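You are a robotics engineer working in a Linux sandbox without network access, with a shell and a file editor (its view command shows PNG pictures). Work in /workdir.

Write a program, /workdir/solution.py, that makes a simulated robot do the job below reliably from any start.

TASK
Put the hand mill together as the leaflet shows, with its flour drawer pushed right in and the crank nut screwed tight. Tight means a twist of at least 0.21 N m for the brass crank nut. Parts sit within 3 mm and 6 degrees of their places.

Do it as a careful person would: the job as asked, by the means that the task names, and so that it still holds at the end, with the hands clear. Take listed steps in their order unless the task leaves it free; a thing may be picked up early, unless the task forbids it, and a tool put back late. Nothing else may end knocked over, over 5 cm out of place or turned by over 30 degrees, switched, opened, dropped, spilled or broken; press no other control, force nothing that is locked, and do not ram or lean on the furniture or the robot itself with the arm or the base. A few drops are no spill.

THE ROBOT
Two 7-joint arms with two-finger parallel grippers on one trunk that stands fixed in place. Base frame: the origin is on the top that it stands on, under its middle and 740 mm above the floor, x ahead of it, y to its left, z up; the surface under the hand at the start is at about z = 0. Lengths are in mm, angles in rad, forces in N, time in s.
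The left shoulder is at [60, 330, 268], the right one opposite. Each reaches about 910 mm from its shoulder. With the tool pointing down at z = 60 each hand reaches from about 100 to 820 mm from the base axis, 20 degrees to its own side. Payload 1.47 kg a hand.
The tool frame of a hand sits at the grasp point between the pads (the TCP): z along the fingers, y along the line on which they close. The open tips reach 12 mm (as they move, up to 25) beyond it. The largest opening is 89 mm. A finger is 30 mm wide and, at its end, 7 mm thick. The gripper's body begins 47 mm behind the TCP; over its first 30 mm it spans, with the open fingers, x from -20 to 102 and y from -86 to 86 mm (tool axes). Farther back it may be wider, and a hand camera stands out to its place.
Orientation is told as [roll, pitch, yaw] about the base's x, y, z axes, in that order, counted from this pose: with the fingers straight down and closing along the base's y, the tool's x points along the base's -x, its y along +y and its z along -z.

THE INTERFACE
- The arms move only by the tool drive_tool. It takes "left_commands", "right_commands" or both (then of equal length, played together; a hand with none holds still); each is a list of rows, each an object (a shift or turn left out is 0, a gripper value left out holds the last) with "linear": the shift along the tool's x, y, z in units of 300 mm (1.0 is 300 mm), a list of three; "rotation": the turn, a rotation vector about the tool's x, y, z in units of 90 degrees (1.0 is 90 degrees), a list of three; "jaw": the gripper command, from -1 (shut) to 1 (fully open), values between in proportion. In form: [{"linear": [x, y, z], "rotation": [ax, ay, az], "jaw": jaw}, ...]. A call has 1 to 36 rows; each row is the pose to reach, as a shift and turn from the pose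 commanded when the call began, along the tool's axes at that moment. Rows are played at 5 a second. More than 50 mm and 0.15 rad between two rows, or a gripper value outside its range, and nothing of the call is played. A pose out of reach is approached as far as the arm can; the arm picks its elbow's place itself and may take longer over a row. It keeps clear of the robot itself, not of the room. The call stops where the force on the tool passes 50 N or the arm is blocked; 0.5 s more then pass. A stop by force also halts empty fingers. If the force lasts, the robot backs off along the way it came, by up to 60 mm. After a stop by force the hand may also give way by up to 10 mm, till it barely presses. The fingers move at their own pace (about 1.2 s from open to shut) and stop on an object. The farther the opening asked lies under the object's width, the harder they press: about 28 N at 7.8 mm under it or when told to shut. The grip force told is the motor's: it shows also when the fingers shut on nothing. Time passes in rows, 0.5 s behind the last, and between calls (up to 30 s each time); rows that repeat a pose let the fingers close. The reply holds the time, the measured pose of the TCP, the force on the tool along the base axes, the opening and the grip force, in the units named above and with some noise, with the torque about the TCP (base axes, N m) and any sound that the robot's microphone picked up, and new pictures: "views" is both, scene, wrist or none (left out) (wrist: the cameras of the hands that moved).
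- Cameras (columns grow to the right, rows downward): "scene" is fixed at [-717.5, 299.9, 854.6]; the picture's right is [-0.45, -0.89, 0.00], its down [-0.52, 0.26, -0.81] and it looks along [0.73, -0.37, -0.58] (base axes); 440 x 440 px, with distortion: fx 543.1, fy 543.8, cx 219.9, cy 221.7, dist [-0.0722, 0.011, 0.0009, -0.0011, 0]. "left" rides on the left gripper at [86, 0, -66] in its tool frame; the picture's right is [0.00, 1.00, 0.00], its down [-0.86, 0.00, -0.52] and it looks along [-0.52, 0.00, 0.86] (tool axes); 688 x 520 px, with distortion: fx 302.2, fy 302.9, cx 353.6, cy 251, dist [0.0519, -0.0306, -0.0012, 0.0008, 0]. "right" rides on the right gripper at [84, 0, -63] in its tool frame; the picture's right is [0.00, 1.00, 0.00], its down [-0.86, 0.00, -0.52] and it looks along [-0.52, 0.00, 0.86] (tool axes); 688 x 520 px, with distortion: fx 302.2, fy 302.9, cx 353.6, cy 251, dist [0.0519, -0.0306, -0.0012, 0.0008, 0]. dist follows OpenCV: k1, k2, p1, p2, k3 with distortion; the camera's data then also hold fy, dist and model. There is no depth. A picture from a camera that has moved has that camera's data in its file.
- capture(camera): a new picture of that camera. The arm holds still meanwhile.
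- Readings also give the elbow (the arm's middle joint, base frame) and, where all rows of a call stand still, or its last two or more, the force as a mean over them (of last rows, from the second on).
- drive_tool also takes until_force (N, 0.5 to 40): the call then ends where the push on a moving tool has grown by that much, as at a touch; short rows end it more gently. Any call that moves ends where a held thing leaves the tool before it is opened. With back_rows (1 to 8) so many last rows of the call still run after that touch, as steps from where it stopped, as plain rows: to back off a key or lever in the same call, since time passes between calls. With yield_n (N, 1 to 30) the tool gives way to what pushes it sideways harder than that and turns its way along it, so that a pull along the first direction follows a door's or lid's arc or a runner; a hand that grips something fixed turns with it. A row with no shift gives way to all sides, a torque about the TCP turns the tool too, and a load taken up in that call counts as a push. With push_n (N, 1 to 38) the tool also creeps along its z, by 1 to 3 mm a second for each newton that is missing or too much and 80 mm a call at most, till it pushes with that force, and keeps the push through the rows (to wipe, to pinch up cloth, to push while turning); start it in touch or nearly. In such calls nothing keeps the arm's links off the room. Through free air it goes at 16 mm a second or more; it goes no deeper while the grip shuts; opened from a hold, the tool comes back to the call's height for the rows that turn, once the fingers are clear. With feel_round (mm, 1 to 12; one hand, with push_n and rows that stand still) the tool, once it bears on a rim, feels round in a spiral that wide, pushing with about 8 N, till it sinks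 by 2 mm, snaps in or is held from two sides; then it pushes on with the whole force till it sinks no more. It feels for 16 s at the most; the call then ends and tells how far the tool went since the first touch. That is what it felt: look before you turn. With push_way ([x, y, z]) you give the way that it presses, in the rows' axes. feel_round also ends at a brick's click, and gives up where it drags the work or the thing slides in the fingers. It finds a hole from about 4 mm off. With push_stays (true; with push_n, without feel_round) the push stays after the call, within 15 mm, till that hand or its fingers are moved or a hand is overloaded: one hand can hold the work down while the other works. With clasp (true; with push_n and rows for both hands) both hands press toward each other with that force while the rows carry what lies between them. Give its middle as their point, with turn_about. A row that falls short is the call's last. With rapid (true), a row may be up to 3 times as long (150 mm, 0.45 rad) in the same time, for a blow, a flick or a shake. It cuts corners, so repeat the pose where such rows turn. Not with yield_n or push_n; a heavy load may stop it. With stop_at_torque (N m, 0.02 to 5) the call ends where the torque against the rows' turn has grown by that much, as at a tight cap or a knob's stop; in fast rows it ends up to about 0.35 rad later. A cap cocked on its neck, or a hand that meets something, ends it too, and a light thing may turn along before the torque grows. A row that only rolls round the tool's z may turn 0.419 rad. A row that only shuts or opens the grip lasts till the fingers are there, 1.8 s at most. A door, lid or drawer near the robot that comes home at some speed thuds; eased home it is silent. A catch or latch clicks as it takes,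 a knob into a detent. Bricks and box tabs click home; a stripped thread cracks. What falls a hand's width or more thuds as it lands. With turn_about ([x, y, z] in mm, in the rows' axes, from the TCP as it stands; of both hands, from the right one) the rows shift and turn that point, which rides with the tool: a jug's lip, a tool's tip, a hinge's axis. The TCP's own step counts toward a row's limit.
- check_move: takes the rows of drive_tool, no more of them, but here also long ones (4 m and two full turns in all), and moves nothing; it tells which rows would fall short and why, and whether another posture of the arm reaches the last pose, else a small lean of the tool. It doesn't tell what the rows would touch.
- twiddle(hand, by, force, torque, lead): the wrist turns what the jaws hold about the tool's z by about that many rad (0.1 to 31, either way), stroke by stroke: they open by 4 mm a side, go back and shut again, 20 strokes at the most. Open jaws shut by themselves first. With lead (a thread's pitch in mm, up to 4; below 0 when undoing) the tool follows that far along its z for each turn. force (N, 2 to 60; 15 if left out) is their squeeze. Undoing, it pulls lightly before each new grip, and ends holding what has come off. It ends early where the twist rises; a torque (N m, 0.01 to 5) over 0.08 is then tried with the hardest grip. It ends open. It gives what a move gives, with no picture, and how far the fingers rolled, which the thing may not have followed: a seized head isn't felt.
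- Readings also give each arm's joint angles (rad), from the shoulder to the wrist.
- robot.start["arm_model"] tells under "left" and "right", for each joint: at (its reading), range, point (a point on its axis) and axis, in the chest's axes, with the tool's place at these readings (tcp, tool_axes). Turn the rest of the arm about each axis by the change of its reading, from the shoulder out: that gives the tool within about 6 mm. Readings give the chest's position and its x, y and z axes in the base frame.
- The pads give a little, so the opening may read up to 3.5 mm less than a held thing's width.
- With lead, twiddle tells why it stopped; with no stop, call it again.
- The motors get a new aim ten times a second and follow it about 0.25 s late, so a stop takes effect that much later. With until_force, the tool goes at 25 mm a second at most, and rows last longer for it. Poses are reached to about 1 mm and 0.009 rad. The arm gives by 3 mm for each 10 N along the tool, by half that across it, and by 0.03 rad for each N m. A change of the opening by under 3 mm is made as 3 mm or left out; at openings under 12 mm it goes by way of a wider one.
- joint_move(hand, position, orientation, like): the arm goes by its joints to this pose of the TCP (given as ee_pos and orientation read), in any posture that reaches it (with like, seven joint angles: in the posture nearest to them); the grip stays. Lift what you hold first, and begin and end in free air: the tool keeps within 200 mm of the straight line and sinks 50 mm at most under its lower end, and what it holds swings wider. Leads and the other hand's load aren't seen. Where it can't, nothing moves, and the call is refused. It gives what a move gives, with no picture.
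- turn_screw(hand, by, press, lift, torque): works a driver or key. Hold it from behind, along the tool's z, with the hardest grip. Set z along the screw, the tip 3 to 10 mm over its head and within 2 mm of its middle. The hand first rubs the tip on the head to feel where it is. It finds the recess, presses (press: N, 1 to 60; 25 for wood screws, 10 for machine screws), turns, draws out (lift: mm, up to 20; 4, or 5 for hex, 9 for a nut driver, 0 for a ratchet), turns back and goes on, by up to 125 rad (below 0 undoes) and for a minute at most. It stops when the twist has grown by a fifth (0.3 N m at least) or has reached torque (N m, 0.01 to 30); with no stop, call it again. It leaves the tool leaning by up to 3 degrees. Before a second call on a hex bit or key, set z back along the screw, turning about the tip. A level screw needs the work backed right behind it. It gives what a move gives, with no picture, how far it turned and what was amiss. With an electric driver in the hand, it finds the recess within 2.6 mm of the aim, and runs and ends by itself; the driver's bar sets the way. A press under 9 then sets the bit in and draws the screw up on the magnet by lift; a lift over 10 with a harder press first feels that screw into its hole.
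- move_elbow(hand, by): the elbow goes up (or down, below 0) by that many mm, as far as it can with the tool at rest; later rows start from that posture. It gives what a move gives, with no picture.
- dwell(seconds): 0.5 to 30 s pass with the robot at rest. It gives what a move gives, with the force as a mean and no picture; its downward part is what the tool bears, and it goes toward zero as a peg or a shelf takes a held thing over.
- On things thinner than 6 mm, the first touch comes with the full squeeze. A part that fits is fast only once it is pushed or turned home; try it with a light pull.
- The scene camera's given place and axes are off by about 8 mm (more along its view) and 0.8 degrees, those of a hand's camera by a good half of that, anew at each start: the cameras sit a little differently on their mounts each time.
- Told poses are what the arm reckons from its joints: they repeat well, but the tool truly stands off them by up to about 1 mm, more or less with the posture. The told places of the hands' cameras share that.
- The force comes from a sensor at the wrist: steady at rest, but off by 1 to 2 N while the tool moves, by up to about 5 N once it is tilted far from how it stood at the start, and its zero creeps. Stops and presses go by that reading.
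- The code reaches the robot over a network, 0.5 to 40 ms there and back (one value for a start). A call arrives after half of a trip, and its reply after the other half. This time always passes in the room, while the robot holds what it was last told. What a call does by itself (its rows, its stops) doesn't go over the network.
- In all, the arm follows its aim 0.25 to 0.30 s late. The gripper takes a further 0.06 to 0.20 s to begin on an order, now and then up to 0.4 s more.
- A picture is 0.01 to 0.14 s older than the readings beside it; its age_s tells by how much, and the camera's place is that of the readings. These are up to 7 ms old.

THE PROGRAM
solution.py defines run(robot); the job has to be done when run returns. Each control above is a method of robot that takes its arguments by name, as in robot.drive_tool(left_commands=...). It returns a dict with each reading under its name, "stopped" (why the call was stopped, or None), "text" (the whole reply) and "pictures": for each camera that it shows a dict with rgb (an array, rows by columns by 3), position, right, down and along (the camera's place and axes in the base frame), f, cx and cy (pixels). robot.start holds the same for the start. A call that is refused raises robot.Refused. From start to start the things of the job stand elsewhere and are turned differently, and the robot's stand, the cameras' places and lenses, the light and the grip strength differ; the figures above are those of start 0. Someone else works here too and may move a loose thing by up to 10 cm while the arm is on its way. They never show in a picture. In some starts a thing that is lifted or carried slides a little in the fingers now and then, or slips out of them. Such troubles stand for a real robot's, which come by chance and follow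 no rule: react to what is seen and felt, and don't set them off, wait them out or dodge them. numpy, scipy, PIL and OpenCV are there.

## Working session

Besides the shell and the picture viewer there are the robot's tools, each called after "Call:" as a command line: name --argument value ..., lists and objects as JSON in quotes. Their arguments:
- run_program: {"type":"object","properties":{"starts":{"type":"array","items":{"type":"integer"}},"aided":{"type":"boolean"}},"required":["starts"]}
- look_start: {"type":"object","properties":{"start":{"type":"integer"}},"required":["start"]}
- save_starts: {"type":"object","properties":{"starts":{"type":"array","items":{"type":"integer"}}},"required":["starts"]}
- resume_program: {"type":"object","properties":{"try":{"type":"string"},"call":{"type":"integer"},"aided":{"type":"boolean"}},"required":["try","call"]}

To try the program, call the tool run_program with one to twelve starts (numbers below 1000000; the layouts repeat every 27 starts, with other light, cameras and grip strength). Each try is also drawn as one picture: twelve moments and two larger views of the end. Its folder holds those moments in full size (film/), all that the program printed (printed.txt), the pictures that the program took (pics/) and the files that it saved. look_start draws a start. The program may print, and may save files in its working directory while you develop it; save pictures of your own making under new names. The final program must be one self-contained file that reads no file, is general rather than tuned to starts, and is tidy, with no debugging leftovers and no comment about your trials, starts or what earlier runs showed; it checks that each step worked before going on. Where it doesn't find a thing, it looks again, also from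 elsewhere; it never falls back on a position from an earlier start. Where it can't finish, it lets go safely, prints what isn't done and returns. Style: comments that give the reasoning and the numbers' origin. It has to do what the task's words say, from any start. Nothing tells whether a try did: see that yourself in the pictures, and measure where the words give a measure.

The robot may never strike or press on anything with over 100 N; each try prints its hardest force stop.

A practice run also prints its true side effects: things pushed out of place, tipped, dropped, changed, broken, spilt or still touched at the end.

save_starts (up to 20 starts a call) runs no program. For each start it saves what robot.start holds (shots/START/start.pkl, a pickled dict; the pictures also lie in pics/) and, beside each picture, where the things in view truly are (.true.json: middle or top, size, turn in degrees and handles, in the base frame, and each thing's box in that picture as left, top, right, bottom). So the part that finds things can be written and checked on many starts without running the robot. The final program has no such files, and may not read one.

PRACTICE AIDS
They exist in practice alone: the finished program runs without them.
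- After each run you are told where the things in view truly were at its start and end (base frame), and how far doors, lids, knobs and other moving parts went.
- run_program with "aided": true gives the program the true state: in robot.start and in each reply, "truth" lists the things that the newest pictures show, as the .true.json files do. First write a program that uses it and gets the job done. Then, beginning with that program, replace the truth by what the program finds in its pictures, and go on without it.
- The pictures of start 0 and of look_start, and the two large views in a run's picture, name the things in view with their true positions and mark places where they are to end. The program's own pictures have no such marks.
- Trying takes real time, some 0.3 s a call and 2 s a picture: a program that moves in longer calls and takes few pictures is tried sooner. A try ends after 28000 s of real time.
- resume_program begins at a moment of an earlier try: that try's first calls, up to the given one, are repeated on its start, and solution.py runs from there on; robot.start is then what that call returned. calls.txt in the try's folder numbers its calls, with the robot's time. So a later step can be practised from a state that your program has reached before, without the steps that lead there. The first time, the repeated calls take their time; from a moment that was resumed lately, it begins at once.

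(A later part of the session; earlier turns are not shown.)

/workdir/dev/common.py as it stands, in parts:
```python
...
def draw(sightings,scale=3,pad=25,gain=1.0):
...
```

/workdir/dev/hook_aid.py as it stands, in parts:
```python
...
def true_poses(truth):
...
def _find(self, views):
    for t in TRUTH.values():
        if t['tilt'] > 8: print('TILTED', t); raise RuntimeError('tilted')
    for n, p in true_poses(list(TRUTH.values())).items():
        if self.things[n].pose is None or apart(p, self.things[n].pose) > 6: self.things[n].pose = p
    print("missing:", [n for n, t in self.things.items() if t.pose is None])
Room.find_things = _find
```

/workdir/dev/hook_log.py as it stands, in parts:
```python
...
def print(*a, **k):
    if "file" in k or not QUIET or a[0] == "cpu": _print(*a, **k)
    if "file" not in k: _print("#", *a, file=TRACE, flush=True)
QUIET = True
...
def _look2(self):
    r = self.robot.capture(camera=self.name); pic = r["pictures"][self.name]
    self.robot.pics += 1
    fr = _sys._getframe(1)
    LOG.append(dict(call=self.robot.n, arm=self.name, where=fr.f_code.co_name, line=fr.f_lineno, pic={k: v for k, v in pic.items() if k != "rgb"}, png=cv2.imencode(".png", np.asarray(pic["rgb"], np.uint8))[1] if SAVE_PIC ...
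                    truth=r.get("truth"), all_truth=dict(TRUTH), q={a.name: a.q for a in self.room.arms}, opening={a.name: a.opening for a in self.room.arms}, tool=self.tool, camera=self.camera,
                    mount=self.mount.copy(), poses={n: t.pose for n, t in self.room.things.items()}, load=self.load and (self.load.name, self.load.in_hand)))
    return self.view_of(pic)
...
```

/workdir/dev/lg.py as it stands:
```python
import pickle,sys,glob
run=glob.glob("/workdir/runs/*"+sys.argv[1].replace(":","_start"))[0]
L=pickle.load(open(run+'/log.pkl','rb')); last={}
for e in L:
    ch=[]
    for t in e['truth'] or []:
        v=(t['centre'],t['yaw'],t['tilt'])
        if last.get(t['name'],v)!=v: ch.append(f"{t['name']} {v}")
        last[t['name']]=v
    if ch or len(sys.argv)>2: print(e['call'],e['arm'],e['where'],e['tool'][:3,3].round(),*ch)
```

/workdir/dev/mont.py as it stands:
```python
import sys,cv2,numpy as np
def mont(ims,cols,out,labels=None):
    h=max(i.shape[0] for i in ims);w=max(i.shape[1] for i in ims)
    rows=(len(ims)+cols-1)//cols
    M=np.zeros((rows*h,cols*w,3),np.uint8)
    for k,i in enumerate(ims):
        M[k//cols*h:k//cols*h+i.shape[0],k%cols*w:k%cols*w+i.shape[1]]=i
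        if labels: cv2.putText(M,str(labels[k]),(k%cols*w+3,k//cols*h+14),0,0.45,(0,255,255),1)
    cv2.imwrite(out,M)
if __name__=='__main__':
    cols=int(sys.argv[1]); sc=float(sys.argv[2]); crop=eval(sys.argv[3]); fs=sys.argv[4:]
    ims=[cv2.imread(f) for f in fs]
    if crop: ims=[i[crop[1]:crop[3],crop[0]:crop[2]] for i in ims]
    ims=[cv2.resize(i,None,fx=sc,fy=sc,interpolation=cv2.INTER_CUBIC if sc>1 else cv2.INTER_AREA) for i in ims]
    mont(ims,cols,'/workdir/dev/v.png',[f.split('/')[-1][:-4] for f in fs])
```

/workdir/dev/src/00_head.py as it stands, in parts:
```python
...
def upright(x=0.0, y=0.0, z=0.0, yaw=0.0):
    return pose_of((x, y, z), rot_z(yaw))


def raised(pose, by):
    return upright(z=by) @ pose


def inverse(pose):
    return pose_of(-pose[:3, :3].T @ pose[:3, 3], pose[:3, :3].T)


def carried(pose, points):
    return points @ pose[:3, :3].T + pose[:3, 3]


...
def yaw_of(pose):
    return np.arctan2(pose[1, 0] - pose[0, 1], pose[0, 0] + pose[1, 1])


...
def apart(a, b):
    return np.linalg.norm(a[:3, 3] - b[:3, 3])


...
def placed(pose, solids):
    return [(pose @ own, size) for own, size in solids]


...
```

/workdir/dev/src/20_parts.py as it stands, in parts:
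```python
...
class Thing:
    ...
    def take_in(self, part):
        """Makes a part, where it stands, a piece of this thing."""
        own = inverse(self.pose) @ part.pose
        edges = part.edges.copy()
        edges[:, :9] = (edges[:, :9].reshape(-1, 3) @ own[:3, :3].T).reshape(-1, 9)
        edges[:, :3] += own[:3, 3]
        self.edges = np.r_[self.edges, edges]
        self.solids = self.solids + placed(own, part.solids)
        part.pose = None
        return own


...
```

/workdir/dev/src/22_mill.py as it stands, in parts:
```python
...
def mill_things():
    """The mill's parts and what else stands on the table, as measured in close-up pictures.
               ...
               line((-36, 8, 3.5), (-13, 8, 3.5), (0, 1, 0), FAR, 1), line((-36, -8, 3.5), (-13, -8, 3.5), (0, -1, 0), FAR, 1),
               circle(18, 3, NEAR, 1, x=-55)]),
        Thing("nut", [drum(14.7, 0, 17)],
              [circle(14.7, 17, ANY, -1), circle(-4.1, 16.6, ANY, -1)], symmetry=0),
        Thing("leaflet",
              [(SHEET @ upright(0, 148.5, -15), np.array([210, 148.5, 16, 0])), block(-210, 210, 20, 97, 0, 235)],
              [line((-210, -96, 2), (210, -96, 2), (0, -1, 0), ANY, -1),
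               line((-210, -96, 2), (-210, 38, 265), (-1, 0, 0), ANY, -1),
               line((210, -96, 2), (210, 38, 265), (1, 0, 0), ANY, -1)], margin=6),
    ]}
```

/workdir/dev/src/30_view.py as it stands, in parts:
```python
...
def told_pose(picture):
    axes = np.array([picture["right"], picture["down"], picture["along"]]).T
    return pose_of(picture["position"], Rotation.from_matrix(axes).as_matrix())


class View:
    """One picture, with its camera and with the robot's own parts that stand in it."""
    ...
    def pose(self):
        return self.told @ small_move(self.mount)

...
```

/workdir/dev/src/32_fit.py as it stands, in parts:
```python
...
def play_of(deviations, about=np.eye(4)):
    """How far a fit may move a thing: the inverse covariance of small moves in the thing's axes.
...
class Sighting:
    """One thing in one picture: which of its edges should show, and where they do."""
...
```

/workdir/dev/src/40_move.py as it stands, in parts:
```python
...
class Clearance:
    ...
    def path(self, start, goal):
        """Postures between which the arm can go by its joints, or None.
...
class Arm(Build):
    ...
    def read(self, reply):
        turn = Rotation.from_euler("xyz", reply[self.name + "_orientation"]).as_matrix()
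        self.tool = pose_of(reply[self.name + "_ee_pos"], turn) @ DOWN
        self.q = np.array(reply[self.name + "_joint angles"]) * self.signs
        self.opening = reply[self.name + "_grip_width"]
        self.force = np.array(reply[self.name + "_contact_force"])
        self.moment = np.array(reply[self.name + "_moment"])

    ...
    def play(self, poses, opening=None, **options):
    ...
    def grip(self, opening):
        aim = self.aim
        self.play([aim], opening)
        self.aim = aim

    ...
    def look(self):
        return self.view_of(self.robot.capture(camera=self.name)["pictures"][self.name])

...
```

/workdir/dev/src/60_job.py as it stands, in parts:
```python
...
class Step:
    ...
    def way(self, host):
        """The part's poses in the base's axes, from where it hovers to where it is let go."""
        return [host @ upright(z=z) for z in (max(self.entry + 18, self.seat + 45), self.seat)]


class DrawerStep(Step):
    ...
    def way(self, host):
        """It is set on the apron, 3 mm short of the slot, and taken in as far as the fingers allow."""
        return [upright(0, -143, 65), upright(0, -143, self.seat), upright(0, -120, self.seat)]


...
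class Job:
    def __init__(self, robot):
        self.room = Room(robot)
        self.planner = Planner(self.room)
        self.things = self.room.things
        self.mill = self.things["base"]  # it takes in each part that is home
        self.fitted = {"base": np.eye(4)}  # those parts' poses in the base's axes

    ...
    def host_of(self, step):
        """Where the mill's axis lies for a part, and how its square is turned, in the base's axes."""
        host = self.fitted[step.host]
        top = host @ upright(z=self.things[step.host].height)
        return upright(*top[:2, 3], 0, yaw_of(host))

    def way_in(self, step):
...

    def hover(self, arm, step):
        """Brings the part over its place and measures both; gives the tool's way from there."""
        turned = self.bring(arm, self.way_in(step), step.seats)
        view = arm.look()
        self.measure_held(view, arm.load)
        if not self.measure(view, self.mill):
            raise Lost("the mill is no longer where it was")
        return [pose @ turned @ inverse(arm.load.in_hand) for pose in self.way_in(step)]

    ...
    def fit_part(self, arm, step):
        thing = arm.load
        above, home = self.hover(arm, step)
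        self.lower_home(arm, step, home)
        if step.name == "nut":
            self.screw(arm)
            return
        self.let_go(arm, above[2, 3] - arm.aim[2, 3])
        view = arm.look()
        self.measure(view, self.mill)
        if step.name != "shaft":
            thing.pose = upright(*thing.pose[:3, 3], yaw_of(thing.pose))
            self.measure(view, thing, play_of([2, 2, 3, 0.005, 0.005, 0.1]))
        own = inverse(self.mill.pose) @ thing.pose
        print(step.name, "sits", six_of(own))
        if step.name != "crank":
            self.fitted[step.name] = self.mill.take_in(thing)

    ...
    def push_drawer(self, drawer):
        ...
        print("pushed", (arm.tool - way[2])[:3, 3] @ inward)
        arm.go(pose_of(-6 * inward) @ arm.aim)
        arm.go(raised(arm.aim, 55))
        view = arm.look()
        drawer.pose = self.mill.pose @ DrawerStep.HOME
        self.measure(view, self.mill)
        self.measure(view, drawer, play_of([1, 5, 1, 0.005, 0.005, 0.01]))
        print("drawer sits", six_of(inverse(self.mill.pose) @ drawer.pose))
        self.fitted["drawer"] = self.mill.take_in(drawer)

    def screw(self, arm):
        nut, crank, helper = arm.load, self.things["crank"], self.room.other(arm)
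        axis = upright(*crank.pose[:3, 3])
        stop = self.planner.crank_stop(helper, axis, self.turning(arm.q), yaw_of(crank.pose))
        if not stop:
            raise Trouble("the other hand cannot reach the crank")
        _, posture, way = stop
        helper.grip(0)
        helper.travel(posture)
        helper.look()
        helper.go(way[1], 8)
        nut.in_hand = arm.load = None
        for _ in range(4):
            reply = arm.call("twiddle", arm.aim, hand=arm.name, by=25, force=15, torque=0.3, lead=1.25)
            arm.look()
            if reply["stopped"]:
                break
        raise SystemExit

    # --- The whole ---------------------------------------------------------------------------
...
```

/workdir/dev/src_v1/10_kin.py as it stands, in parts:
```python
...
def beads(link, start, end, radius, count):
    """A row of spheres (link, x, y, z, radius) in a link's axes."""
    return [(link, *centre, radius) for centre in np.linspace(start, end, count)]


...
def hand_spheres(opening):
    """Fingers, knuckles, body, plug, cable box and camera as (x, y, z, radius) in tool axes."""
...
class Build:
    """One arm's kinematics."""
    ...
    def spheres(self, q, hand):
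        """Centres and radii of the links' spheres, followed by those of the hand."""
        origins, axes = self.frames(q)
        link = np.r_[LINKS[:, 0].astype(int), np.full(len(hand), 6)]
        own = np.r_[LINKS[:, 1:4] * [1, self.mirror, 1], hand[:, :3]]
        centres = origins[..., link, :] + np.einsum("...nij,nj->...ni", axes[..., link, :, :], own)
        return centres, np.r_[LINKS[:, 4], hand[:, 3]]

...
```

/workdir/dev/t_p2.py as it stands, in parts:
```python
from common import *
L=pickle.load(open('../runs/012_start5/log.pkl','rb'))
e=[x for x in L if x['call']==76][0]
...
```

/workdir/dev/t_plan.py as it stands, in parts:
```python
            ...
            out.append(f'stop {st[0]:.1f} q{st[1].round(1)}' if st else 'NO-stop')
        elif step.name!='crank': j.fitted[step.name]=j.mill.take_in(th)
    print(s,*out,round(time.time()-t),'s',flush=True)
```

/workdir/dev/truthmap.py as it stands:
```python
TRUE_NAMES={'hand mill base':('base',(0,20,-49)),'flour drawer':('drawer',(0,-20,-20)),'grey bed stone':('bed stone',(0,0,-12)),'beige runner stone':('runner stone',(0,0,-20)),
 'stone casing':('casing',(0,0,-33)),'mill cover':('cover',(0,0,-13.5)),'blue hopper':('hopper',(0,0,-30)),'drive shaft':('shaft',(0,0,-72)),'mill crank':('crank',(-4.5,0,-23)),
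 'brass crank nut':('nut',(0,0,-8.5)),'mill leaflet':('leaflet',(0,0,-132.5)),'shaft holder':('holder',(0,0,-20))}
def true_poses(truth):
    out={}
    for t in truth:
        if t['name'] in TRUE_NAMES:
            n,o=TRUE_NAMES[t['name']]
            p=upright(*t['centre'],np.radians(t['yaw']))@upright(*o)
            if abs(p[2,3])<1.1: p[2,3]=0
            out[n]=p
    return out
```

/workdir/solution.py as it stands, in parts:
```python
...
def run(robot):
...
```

```bash
cd /workdir/dev; python3 - <<'E'
def sub(f,a,b,n=1):
    s=open(f).read(); assert s.count(a)==n,(f,a,s.count(a)); open(f,'w').write(s.replace(a,b))
sub('src/22_mill.py','margin=6','margin=4')
sub('src/20_parts.py','''        part.pose = None
        return own
''','')
sub('src/60_job.py','''  # those parts' poses in the base's axes''','''  # the poses of those parts' tops, in the base's axes''')
sub('src/60_job.py','''        host = self.fitted[step.host]
        top = host @ upright(z=self.things[step.host].height)
        return upright(*top[:2, 3], 0, yaw_of(host))
''','''        top = self.fitted[step.host]
        return upright(*top[:2, 3], 0, yaw_of(top))
''')
sub('src/60_job.py','self.fitted[step.name] = self.mill.take_in(thing)','self.take_in(thing)')
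sub('src/60_job.py','self.fitted["drawer"] = self.mill.take_in(drawer)','self.take_in(drawer)')
sub('src/60_job.py','''    def hover(self''','''    def take_in(self, thing):
        self.fitted[thing.name] = inverse(self.mill.pose) @ thing.pose @ upright(z=thing.height)
        self.mill.take_in(self.things.pop(thing.name))

    def hover(self''')
sub('t_plan.py','j.fitted[step.name]=j.mill.take_in(th)','j.take_in(th)')
sub('src/60_job.py','''            if reply["stopped"]:
                break
        raise SystemExit
''','''            print("twiddle", reply["text"][-600:])
            if reply["stopped"] or reply["fingers rolled"] < 24:
                break
        arm.grip(0)
        for _ in range(2):
            arm.play([arm.aim @ upright(yaw=0.03 * k) for k in range(1, 16)], stop_at_torque=0.3)
            arm.look()
        arm.grip(44)
        helper.go(way[0])
        arm.go(raised(arm.aim, 50))
        arm.look()
''')
sub('hook_aid.py','''        if self.things[n].pose is None or apart(p, self.things[n].pose) > 6: self.things[n].pose = p
''','''        if n in self.things and (self.things[n].pose is None or apart(p, self.things[n].pose) > 6): self.things[n].pose = p
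    if self.things['holder'].pose is None: self.things['holder'].pose = raised(self.things['shaft'].pose, -8)
''')
sub('hook_log.py','if "file" in k or not QUIET or a[0] == "cpu"','if "file" in k or not QUIET or a[0] in ("cpu", "TROUBLE")')
E
python3 t_plan.py 10; cd ..; dev/build.sh log aid
```

```text
10 l2.9' r1.7 r1.3 r0.6 l0.8 r0.6 r0.8 r1.8 r1.3 stop 1.0 q[ 0.1 -0.4 -0.4  2.6 -1.7  1.1 -1. ] 3 s
1729 solution.py
```

Call:
run_program --starts '[16,10]' --aided true

```text
start 16: the program ran to its end; ended at 374 s after 194 calls; force stops 0; side effects: quern crank is still touched; picture: runs/014_start16/film.png
truly, at the start (base frame, mm): hand mill base middle [216.0, -122.0, 49.0], turned -162.0 degrees; flour drawer middle [247.0, 192.0, 20.0], turned 10.0 degrees; grey bed stone middle [384.0, -185.0, 12.0], turned 127.0 degrees; beige runner stone middle [373.0, -314.0, 20.0], turned -5.0 degrees; stone casing middle [457.0, 184.0, 33.0], turned -87.0 degrees; mill cover middle [449.0, 409.0, 14.0], turned 18.0 degrees; blue hopper middle [432.0, -42.0, 30.0], turned -58.0 degrees; drive shaft middle [483.0, -352.0, 80.0], turned -76.0 degrees; mill crank middle [601.0, 356.0, 23.0], turned 5.0 degrees; brass crank nut middle [508.0, -244.0, 9.0], turned 22.0 degrees; mill leaflet middle [652.0, 30.0, 133.0], turned -92.0 degrees; shaft holder middle [483.0, -352.0, 20.0], turned -76.0 degrees
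truly, at the end (base frame, mm): hand mill base middle [216.0, -122.0, 49.0], turned -162.0 degrees; flour drawer middle [205.0, -94.0, 35.0], turned -162.0 degrees; stone casing middle [222.0, -142.0, 95.0], turned -111.0 degrees; mill cover middle [221.0, -141.0, 135.0], turned -103.0 degrees; blue hopper middle [221.0, -140.0, 165.0], turned 25.0 degrees; drive shaft middle [220.0, -139.0, 182.0], turned -98.0 degrees; mill crank middle [228.0, -139.0, 261.0], turned -7.0 degrees; brass crank nut middle [508.0, -244.0, 9.0], turned 22.0 degrees; shaft holder middle [482.0, -352.0, 20.0], turned -76.0 degrees
<run_path>.Trouble: the crank does not go in
cpu 8 calls 194 pics 48

start 10: the program ran to its end; ended at 269 s after 114 calls; force stops 0; side effects: quern runner is still touched; picture: runs/014_start10/film.png
truly, at the start (base frame, mm): hand mill base middle [412.0, -104.0, 49.0], turned 140.0 degrees; flour drawer middle [254.0, -284.0, 20.0], turned -134.0 degrees; grey bed stone middle [489.0, -548.0, 12.0], turned 53.0 degrees; beige runner stone middle [377.0, -313.0, 20.0], turned 64.0 degrees; stone casing middle [303.0, 44.0, 33.0], turned -63.0 degrees; mill cover middle [206.0, -54.0, 14.0], turned -175.0 degrees; blue hopper middle [560.0, -232.0, 30.0], turned 60.0 degrees; drive shaft middle [673.0, -323.0, 80.0], turned -53.0 degrees; mill crank middle [97.0, 109.0, 23.0], turned -97.0 degrees; brass crank nut middle [551.0, -470.0, 9.0], turned -54.0 degrees; mill leaflet middle [652.0, -13.0, 133.0], turned -51.0 degrees; shaft holder middle [673.0, -323.0, 20.0], turned -53.0 degrees
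truly, at the end (base frame, mm): hand mill base middle [412.0, -105.0, 49.0], turned 140.0 degrees; flour drawer middle [432.0, -82.0, 35.0], turned 140.0 degrees; grey bed stone middle [399.0, -120.0, 74.0], turned 143.0 degrees; beige runner stone middle [399.0, -119.0, 106.0], turned -40.0 degrees; stone casing middle [303.0, 44.0, 33.0], turned -63.0 degrees; mill cover middle [206.0, -54.0, 14.0], turned -175.0 degrees; blue hopper middle [560.0, -232.0, 30.0], turned 60.0 degrees; mill crank middle [97.0, 109.0, 23.0], turned -97.0 degrees; brass crank nut middle [551.0, -470.0, 9.0], turned -54.0 degrees; mill leaflet middle [652.0, -13.0, 133.0], turned -51.0 degrees; shaft holder middle [673.0, -323.0, 20.0], turned -53.0 degrees
TROUBLE runner stone the part slipped out of the fingers
TROUBLE runner stone the fingers met something on their way down to the runner stone
<run_path>.Trouble: the runner stone does not go in
cpu 5 calls 114 pics 30
```

```bash
cd /workdir; cat > dev/tr.sh <<'E'
#!/bin/bash
# tr.sh RUN:START [regex]  : comment lines, stops and push texts
d=$(ls -d /workdir/runs/*${1/:/_start}); grep -E "${2:-^#|stopped|TEXT|Error|Trouble}" $d/trace.txt | sed -E "s/right joints allow[^|]*//; s/left joints allow[^|]*//; s/ +/ /g; s/the commanded pose[^{]*//; s/play<straight<//; s/\{'until_force': [0-9.]+\}//" | cut -c1-${3:-210}
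E
chmod +x dev/tr.sh; dev/tr.sh 014:16 | tail -62
```

```text
# plan casing (np.float64(0.8), 'left', np.float64(0.0), array([-0.81, 0.03, 0.46, 2.38, -0.02, 0.73, 0.5 ])) False
# measure casing 0.98 [ 0.02 0.6 -0.13 -0. 0. -0.02]
# held casing 0.87 [-1.02 0.09 1.05 0. -0. -0. ] [-1.14 0.07 1.05]
# held casing 0.75 [ 0.11 0.01 -0.04 -0. 0. -0. ] [ 0.15 0.03 -0.04]
# measure base 0.87 [ 0.13 0.17 0.37 0. -0. 0. ]
105 t=177.8 l lower_home<fit_part 25  aim [ 222. -142.3 104. ] off [ 0.3 0.2 -4.2] [2. 0. 4.] F [ 0.5 -0.3 0.5] M [ 0.04 0.04 -0.01] w 83.5 stopped in row 25 (left hand): touch 
# casing short 0.2 [-0.07 -0.28] [ 0.5 -0.3 0.5]
# measure base 0.88 [-0.22 0.01 0.08 0. 0. 0. ]
# measure casing 0.79 [ 0.26 0.32 -0.19 -0. 0. 0. ]
# casing sits [ 0.22 0.65 61.98 -0. 0. 0.78]
# plan cover (np.float64(1.0), 'left', np.float64(0.0), array([-0.32, -0.06, 0.52, 2.47, 0.05, 0.72, -0.84])) False
# measure cover 0.63 [ 0.99 0.42 -0. -0. -0. -0.21]
# held cover 0.82 [-0.94 -0.01 1.58 -0. -0.01 -0. ] [-1.29 0.06 1.57]
# held cover 0.77 [-0.15 0.07 -0.09 -0. 0.01 -0. ] [ 0.06 0.12 -0.09]
# measure base 0.79 [ 0.29 0.02 -0.01 0. -0. 0. ]
123 t=204.9 l lower_home<fit_part 13  aim [ 221.9 -143. 155.4] off [-0.1 -0.1 -3.4] [2. 4. 1.] F [0.2 0.5 0.6] M [-0.03 0.02 -0.01] w 53.6 stopped in row 13 (left hand): touch 
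# cover short -0.6 [0.02 0.14] [0.2 0.5 0.6]
# measure base 0.74 [-0.24 -0.39 -0.14 -0. -0. -0. ]
# measure cover 0.83 [ 0.19 -0.16 -0.13 0. -0. -0. ]
# cover sits [ 0.47 1.37 120.41 -0. 0. 1.57]
# plan hopper (np.float64(0.7), 'left', np.float64(0.0), array([-0.83, 0.3 , 0.05, 1.97, -0.02, 0.87, -0.08])) False
# measure hopper 0.9 [ 1.91 1.37 -0. -0. 0. 0.01]
# held hopper 0.71 [-1.23 0.05 1.48 -0. 0.02 0. ] [-0.16 0.06 1.46]
# held hopper 0.69 [-0.06 -0.03 0.19 0. 0. -0. ] [ 0.16 -0.06 0.19]
# measure base 0.77 [-0.17 1.12 0.43 0. 0. 0. ]
140 t=227.0 l lower_home<fit_part 19  aim [ 222.7 -143.4 193.7] off [ 0.2 0.2 -3.7] [-1. 2. -3.] F [-0.3 0.3 0.2] M [ 0.02 -0.01 -0.01] w 22.3 stopped in row 19 (left hand): touch 
# hopper short -0.3 [ 0.14 -0.29] [-0.3 0.3 0.2]
# measure base 0.76 [-0.05 0.12 0.1 -0. 0. 0. ]
# measure hopper 0.96 [-0.57 -0.54 -0.18 -0. 0. 0. ]
# hopper sits [ 1.16 1.32 133.37 -0. 0. 1.96]
# plan shaft (np.float64(0.9), 'right', np.float64(0.0), array([-0.03, -0.11, -0.02, 2.27, -0. , 0.98, -0.69])) False
# measure holder 1.0 [ 0.15 2.22 -0. 0. 0. 0. ]
# held shaft 0.5 [ 0.19 -0.01 1.32 -0. -0.01 -0. ] [-0.45 -0. 1.32]
# held shaft 0.67 [ 0.38 -0.02 1.78 -0. -0.01 -0. ] [-0.47 -0.01 1.78]
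# measure base 0.83 [-0.12 -1.09 -0.2 -0. -0. 0.01]
164 t=272.1 r lower_home<fit_part 5  aim [ 222. -141.5 230. ] off [ 0.5 0.1 -6.1] [-0. 0. 0.] F [0.1 0. 0. ] M [-0.04 0.06 0.01] w 14.4 stopped in row 4 (right hand): touch 
# shaft short 2.1 [0.5 0.02] [0.1 0. 0. ]
# measure base 0.77 [-0.04 -0.19 -0.02 0. -0. -0.01]
# shaft sits [ -0.43 1.33 112.11 -0. 0. 1.14]
# plan crank (np.float64(2.1), 'left', np.float64(0.0), array([ 0.01, 0.36, 0.04, 1.93, -0.02, 0.85, -0.04])) False
# measure crank 0.65 [ 0.16 0.56 -0.41 0. -0. -0. ]
# held crank 0.53 [-2.16 -0.01 0.76 0. -0.01 -0. ] [-2.32 -0.01 0.76]
# held crank 0.47 [-0.73 0. 0.69 -0. -0. -0. ] [-0.75 0.01 0.69]
# measure base 0.78 [-2.03 0.87 -0.21 -0. -0. -0. ]
185 t=304.6 l lower_home<fit_part 29  aim [ 228. -142.3 250.7] off [ 0.5 0.6 -29.2] [-2. -2. -3.] F [-0.1 0.5 0.4] M [-0.05 0.03 -0.01] w 24.8 stopped in row 9 (left hand): touch 
# crank short 25.2 [ 0.24 -0.58] [-0.1 0.5 0.4]
 TEXT t: 321.8 | | the left tool went since the first touch: [-0.1, -2.1, -0.5]
187 t=324.1 l lower_home<fit_part 24  aim [ 227.8 -145.1 250.7] off [ -0.6 -0.3 -24. ] [ 4. -2. -17.] F [-0.2 0.2 -0.8] M [ 0. -0.01 -0.01] w 24.8 stopped in row 9 (left hand): touch 
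# crank short 19.9 [-0.96 -2.08] [-0.2 0.2 -0.8]
 TEXT t: 329.4 | 
189 t=331.0 l lower_home<fit_part 20  aim [ 227.3 -145.5 250.7] off [ -0.1 0.7 -23.7] [-1. -5. -0.] F [0. 0.1 0.2] M [ 0.02 0.04 -0.01] w 24.8 stopped in row 5 (left hand): touch 
# crank short 19.7 [-1.06 -3.58] [0. 0.1 0.2]
 TEXT t: 348.2 | | the left tool went since the first touch: [-4.5, 2.2, -0.2]
191 t=349.7 l lower_home<fit_part 20  aim [ 222.5 -143.4 250.7] off [ -0.1 0.2 -24. ] [-4. 0. -2.] F [-0.1 0.4 -1. ] M [-0.05 0. 0. ] w 24.8 stopped in row 5 (left hand): touch 
# crank short 20.0 [-5.86 -1.08] [-0.1 0.4 -1. ]
 TEXT t: 355.0 | 
193 t=356.6 l lower_home<fit_part 15  aim [ 222.7 -142.6 250.7] off [ 0.2 -0.1 -17.8] [ 3. -2. -0.] F [ 0.5 -0.3 0.9] M [ 0.01 -0.14 -0.01] w 24.8 stopped in row 5 (left hand): touch 
# crank short 13.8 [-5.26 -0.08] [ 0.5 -0.3 0.9]
 TEXT t: 373.8 | | the left tool went since the first touch: [-3.3, 5.2, -4.1]
 raise Trouble(f"the {step.name} does not go in")
<run_path>.Trouble: the crank does not go in
# cpu 8 calls 194 pics 48
```

```bash
cd /workdir; dev/tr.sh 014:10 | head -48; python3 dev/lg.py 014:10 | cut -c1-200
```

```text
# missing: []
# plan drawer (np.float64(2.8), 'left', np.float64(0.2), array([-0.82, 1.11, -0.93, 0.95, 0.68, 1.54, 2.41])) False
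# measure drawer 0.85 [-0.94 2.02 0.38 0. -0. 0.02]
# held drawer 0.77 [-0.42 0.11 0.39 -0. -0.02 -0. ] [-0.98 0.14 0.65]
# held drawer 0.79 [ 0.23 -0.15 -0.18 -0. -0. -0. ] [ 0.23 -0.16 -0.18]
# measure base 0.63 [-1.67 -3.32 -0.58 0. -0. 0.01]
36 t=56.0 l fit_drawer<attempt 12  aim [477.2 -25.3 43.9] off [ 0.9 0.7 -4. ] [-3. -0. 1.] F [0.2 0.1 0.5] M [-0.06 0. 0. ] w 56.2 stopped in row 9 (left hand): touch 
# apron 1.0712678096200463
# measure base 0.56 [ 0.88 1.56 -1.19 0. 0. -0. ]
# pushed 4.805726563954195
# measure base 1.0 [-0.3 0.93 0.43 -0. -0. -0. ]
# measure drawer 0.8 [-0.86 1.04 0.12 -0. -0. -0. ]
# drawer sits [ -0.5 -70.1 14.65 0. -0. -0. ]
# plan bed stone (np.float64(1.7), 'right', np.float64(0.0), array([-0.38, 0.18, -0.09, 2.19, 0.02, 0.78, -0.65])) False
# measure bed stone 0.92 [ 0.62 -5.02 -1.23 -0. -0. -0.02]
# held bed stone 0.9 [ 0.62 0.54 1.01 0. 0. -0. ] [0.77 0.51 1.01]
# held bed stone 0.81 [ 0.69 0.07 2.64 0. 0. -0. ] [0.78 0.06 2.64]
# measure base 0.98 [ 0.99 0.65 0.05 0. -0. -0. ]
68 t=123.4 r lower_home<fit_part 36  aim [ 397.7 -120.4 93.1] off [ 0. 0.9 -2.7] [-1. 0. -1.] F [ 1. -0.4 0.3] M [-0.04 0. -0.04] w 58.1 stopped in row 36 (right hand): touch 
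# bed stone short -0.1 [0.93 0.14] [ 1. -0.4 0.3]
# measure base 1.0 [ 0. -0.21 -0.3 0. -0. 0. ]
# measure bed stone 0.99 [ 0.57 0.72 -0.09 0. -0. 0.03]
# bed stone sits [-0.01 0.27 62.14 -0. 0. 0.03]
# plan runner stone (np.float64(1.4), 'right', np.float64(0.0), array([ 0.19, -0.33, -0.14, 2.75, -0.07, 0.73, 1.07])) False
# measure runner stone 1.0 [-1.05 -2.59 -0.92 -0. 0. 0.13]
79 t=141.8 r go<pick 11 aim [ 376.1 -311.8 110. ] off [-0.1 -0.3 -0.7] [ 3. 2. -0.] F [ 0. -0.3 0.3] M [0.04 0. 0. ] w 16.4 stopped in row 11 (right hand): the held thing left the tool; 
# TROUBLE runner stone the part slipped out of the fingers
# missing: []
# plan runner stone (np.float64(1.1), 'right', np.float64(0.0), array([ 0.13, -0.18, 0.01, 2.61, 0. , 0.71, 0.5 ])) False
# measure runner stone 0.99 [ 0.12 1.78 -0.65 -0. -0. -0.06]
88 t=153.0 r pick<attempt 22  aim [ 413.8 -278.7 24.2] off [ -0.1 -0.2 -16.5] [2. 0. 2.] F [-0.6 -0.6 1.4] M [ 0.02 -0.04 0. ] w 74.5 stopped in row 20 (right hand): touch 
# TROUBLE runner stone the fingers met something on their way down to the runner stone
# missing: []
# plan runner stone (np.float64(1.3), 'right', np.float64(0.0), array([ 0.36, -0.01, -0.12, 2.43, -0. , 0.73, -2.56])) False
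# measure runner stone 0.94 [ 0.03 2.55 -0.61 0. 0. -0.06]
# held runner stone 0.8 [-0.67 0.52 1.08 0. -0.02 -0. ] [-1.13 0.47 1.07]
# held runner stone 0.26 [ 3.95 -0.03 -2.37 -0. -0.13 0. ] [ 0.79 -0.03 -2.72]
# measure base 0.85 [-0.13 -0.1 -0.03 0. 0. 0. ]
105 t=178.7 r lower_home<fit_part 17  aim [ 398.4 -117.8 105.9] off [ 0.1 0.4 -10.7] [ 2. -2. -4.] F [ 0. 0. -2.3] M [-0.01 -0.01 -0.01] w 57.7 stopped in row 11 (right hand): touch 
# runner stone short 6.7 [ 0.42 -0.16] [ 0. 0. -2.3]
 TEXT t: 195.9 | | the right tool went since the first touch: [-0.5, -0.3, -0.7]
107 t=197.1 r lower_home<fit_part 9  aim [ 398.7 -118. 105.9] off [ -0.3 -0. -10.1] [ 2. -4. -1.] F [-1.9 -1.4 4.6] M [ 0.02 -0.03 0. ] w 57.7 stopped in row 4 (right hand): touch 
# runner stone short 6.1 [ 0.12 -0.66] [-1.9 -1.4 4.6]
 TEXT t: 214.3 | | the right tool went since the first touch: [1.4, 0.9, -0.6]
109 t=215.5 r lower_home<fit_part 8  aim [ 399.9 -117.9 105.9] off [ 0.2 -0.2 -9.1] [ 1. 0. -2.] F [-1.3 -1.3 -0.4] M [-0.05 -0.06 -0.02] w 57.7 stopped in row 4 (right hand): touch 
# runner stone short 5.1 [1.32 0.14] [-1.3 -1.3 -0.4]
 TEXT t: 232.5 | | the right tool went since the first touch: [-0.7, -0.5, -0.7]
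111 t=233.5 r lower_home<fit_part 8  aim [ 398.9 -117.9 105.9] off [-0.1 -0.3 -8.5] [0. 0. 0.] F [-0.2 0. -1.2] M [-0.01 -0.03 -0.01] w 57.7 stopped in row 2 (right hand): touch 
27 left pick [ 256. -286.   32.] flour drawer ([254.0, -283.0, 20.0], -134.0, 0)
29 left pick [ 255. -286.  110.] flour drawer ([254.0, -284.0, 97.0], -134.0, 0)
33 left hover [475. -27.  98.] flour drawer ([477.0, -24.0, 86.0], 140.0, 1)
43 left push_drawer [495.  -2. 110.] flour drawer ([465.0, -40.0, 35.0], 140.0, 0)
50 left push_drawer [459. -46. 109.] flour drawer ([432.0, -82.0, 35.0], 140.0, 0)
62 right pick [ 489. -546.   32.] grey bed stone ([489.0, -547.0, 12.0], 54.0, 0)
64 right pick [ 490. -546.  110.] grey bed stone ([490.0, -547.0, 90.0], 54.0, 0)
66 right hover [ 399. -121.  148.] grey bed stone ([400.0, -121.0, 126.0], 143.0, 0)
71 right fit_part [ 398. -120.  150.] grey bed stone ([399.0, -120.0, 74.0], 143.0, 0)
80 right run [ 376. -312.  111.] beige runner stone ([415.0, -280.0, 20.0], 47.0, 0)
89 right run [ 414. -278.   41.] beige runner stone ([458.0, -232.0, 20.0], 48.0, 0)
99 right pick [ 456. -230.   24.] beige runner stone ([458.0, -231.0, 20.0], 48.0, 0)
101 right pick [ 456. -230.  110.] beige runner stone ([458.0, -231.0, 106.0], 48.0, 0)
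103 right hover [ 398. -118.  155.] beige runner stone ([399.0, -119.0, 144.0], -37.0, 1)
```

```bash
cd /workdir/dev; cat > data.py <<'E'
from common import *
class FakeRoom: pass
_B={}
def builds(s):
    if s not in _B:
        st=pickle.load(open(f'/workdir/shots/{s%27}/start.pkl','rb')); _B[s]={n:Build(n,st) for n in('left','right')}
    return _B[s]
MASTB=np.array(beads(0, (0, 0, 25), (0, 0, 85), 60, 2) + beads(0, (-5, 0, 110), (-170, 0, 750), 30, 22))
def load(run):
    d=glob.glob('/workdir/runs/*'+run.replace(':','_start'))[0]; s=int(d.split('start')[1])
    L=pickle.load(open(d+'/log.pkl','rb')); fs=[f for f in sorted(glob.glob(d+'/pics/*.png'),key=lambda f:int(os.path.basename(f).split('_')[0])) if not os.path.basename(f).startswith('000')]
    assert len(fs)==len(L),(run,len(fs),len(L))
    for e,f in zip(L,fs): e['file']=f; e['s']=s; e['run']=run
    return L
def view(e,mount):
    pic=dict(e['pic'],rgb=cv2.imread(e['file'])[...,::-1]); B=builds(e['s'])
    tool=told_pose(pic)@inverse(e['camera']); parts=[(MASTB[:,1:4],MASTB[:,4])]
    for n,b in B.items():
        c,r=b.spheres(e['q'][n],hand_spheres(e['opening'][n]))
        if n==e['arm']: h=hand_spheres(e['opening'][n]); c[len(LINKS):]=carried(tool,h[:,:3])
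        parts.append((c,r))
    return View(pic,tool,mount,tuple(np.concatenate(a) for a in zip(*parts)))
def scene_of(e):
    """things at their true poses for this picture; the held one in hand"""
    T=mill_things(); TP=true_poses([t for t in e['all_truth'].values() if t['tilt']<3])
    for n,p in TP.items(): T[n].pose=p
    if e['load']:
        n,ih=e['load']; th=T[n]; ih=ih.copy(); now=true_poses(e['truth']).get(n)
        if now is not None: ih=upright(z=(inverse(e['tool'])@now)[2,3]-ih[2,3])@ih
        th.in_hand=ih; th.pose=None
    return T
def sight(v,T,th):
    oth=[s for o in T.values() if o is not th and (o.pose is not None or o.held) for s in placed(v.tool@o.in_hand if o.held else o.pose,o.solids)]
    return Sighting(v,th,oth)
E
cat > t_h.py <<'E'
from data import *
ims=[]
for e in load(sys.argv[1]):
    if e['where']==sys.argv[2]:
        v=view(e,e['mount'].copy()); T=scene_of(e); S=[]
        for th in T.values():
            if th.held or (th.pose is not None and np.hypot(*(th.pose-T['base'].pose)[:2,3])<150 and th.name!='leaflet'):
                s=sight(v,T,th)
                if len(s.edges): fit([s],{th:play_of([1,1,1,.01,.01,.01])},(4,2)); S.append(s)
        v.rgb=255*(v.rgb/255)**0.7; ims.append(draw(S,440,12))
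mont(ims,3,'v.png')
E
python3 t_h.py 014:16 hover
```

```text
(no output)
```

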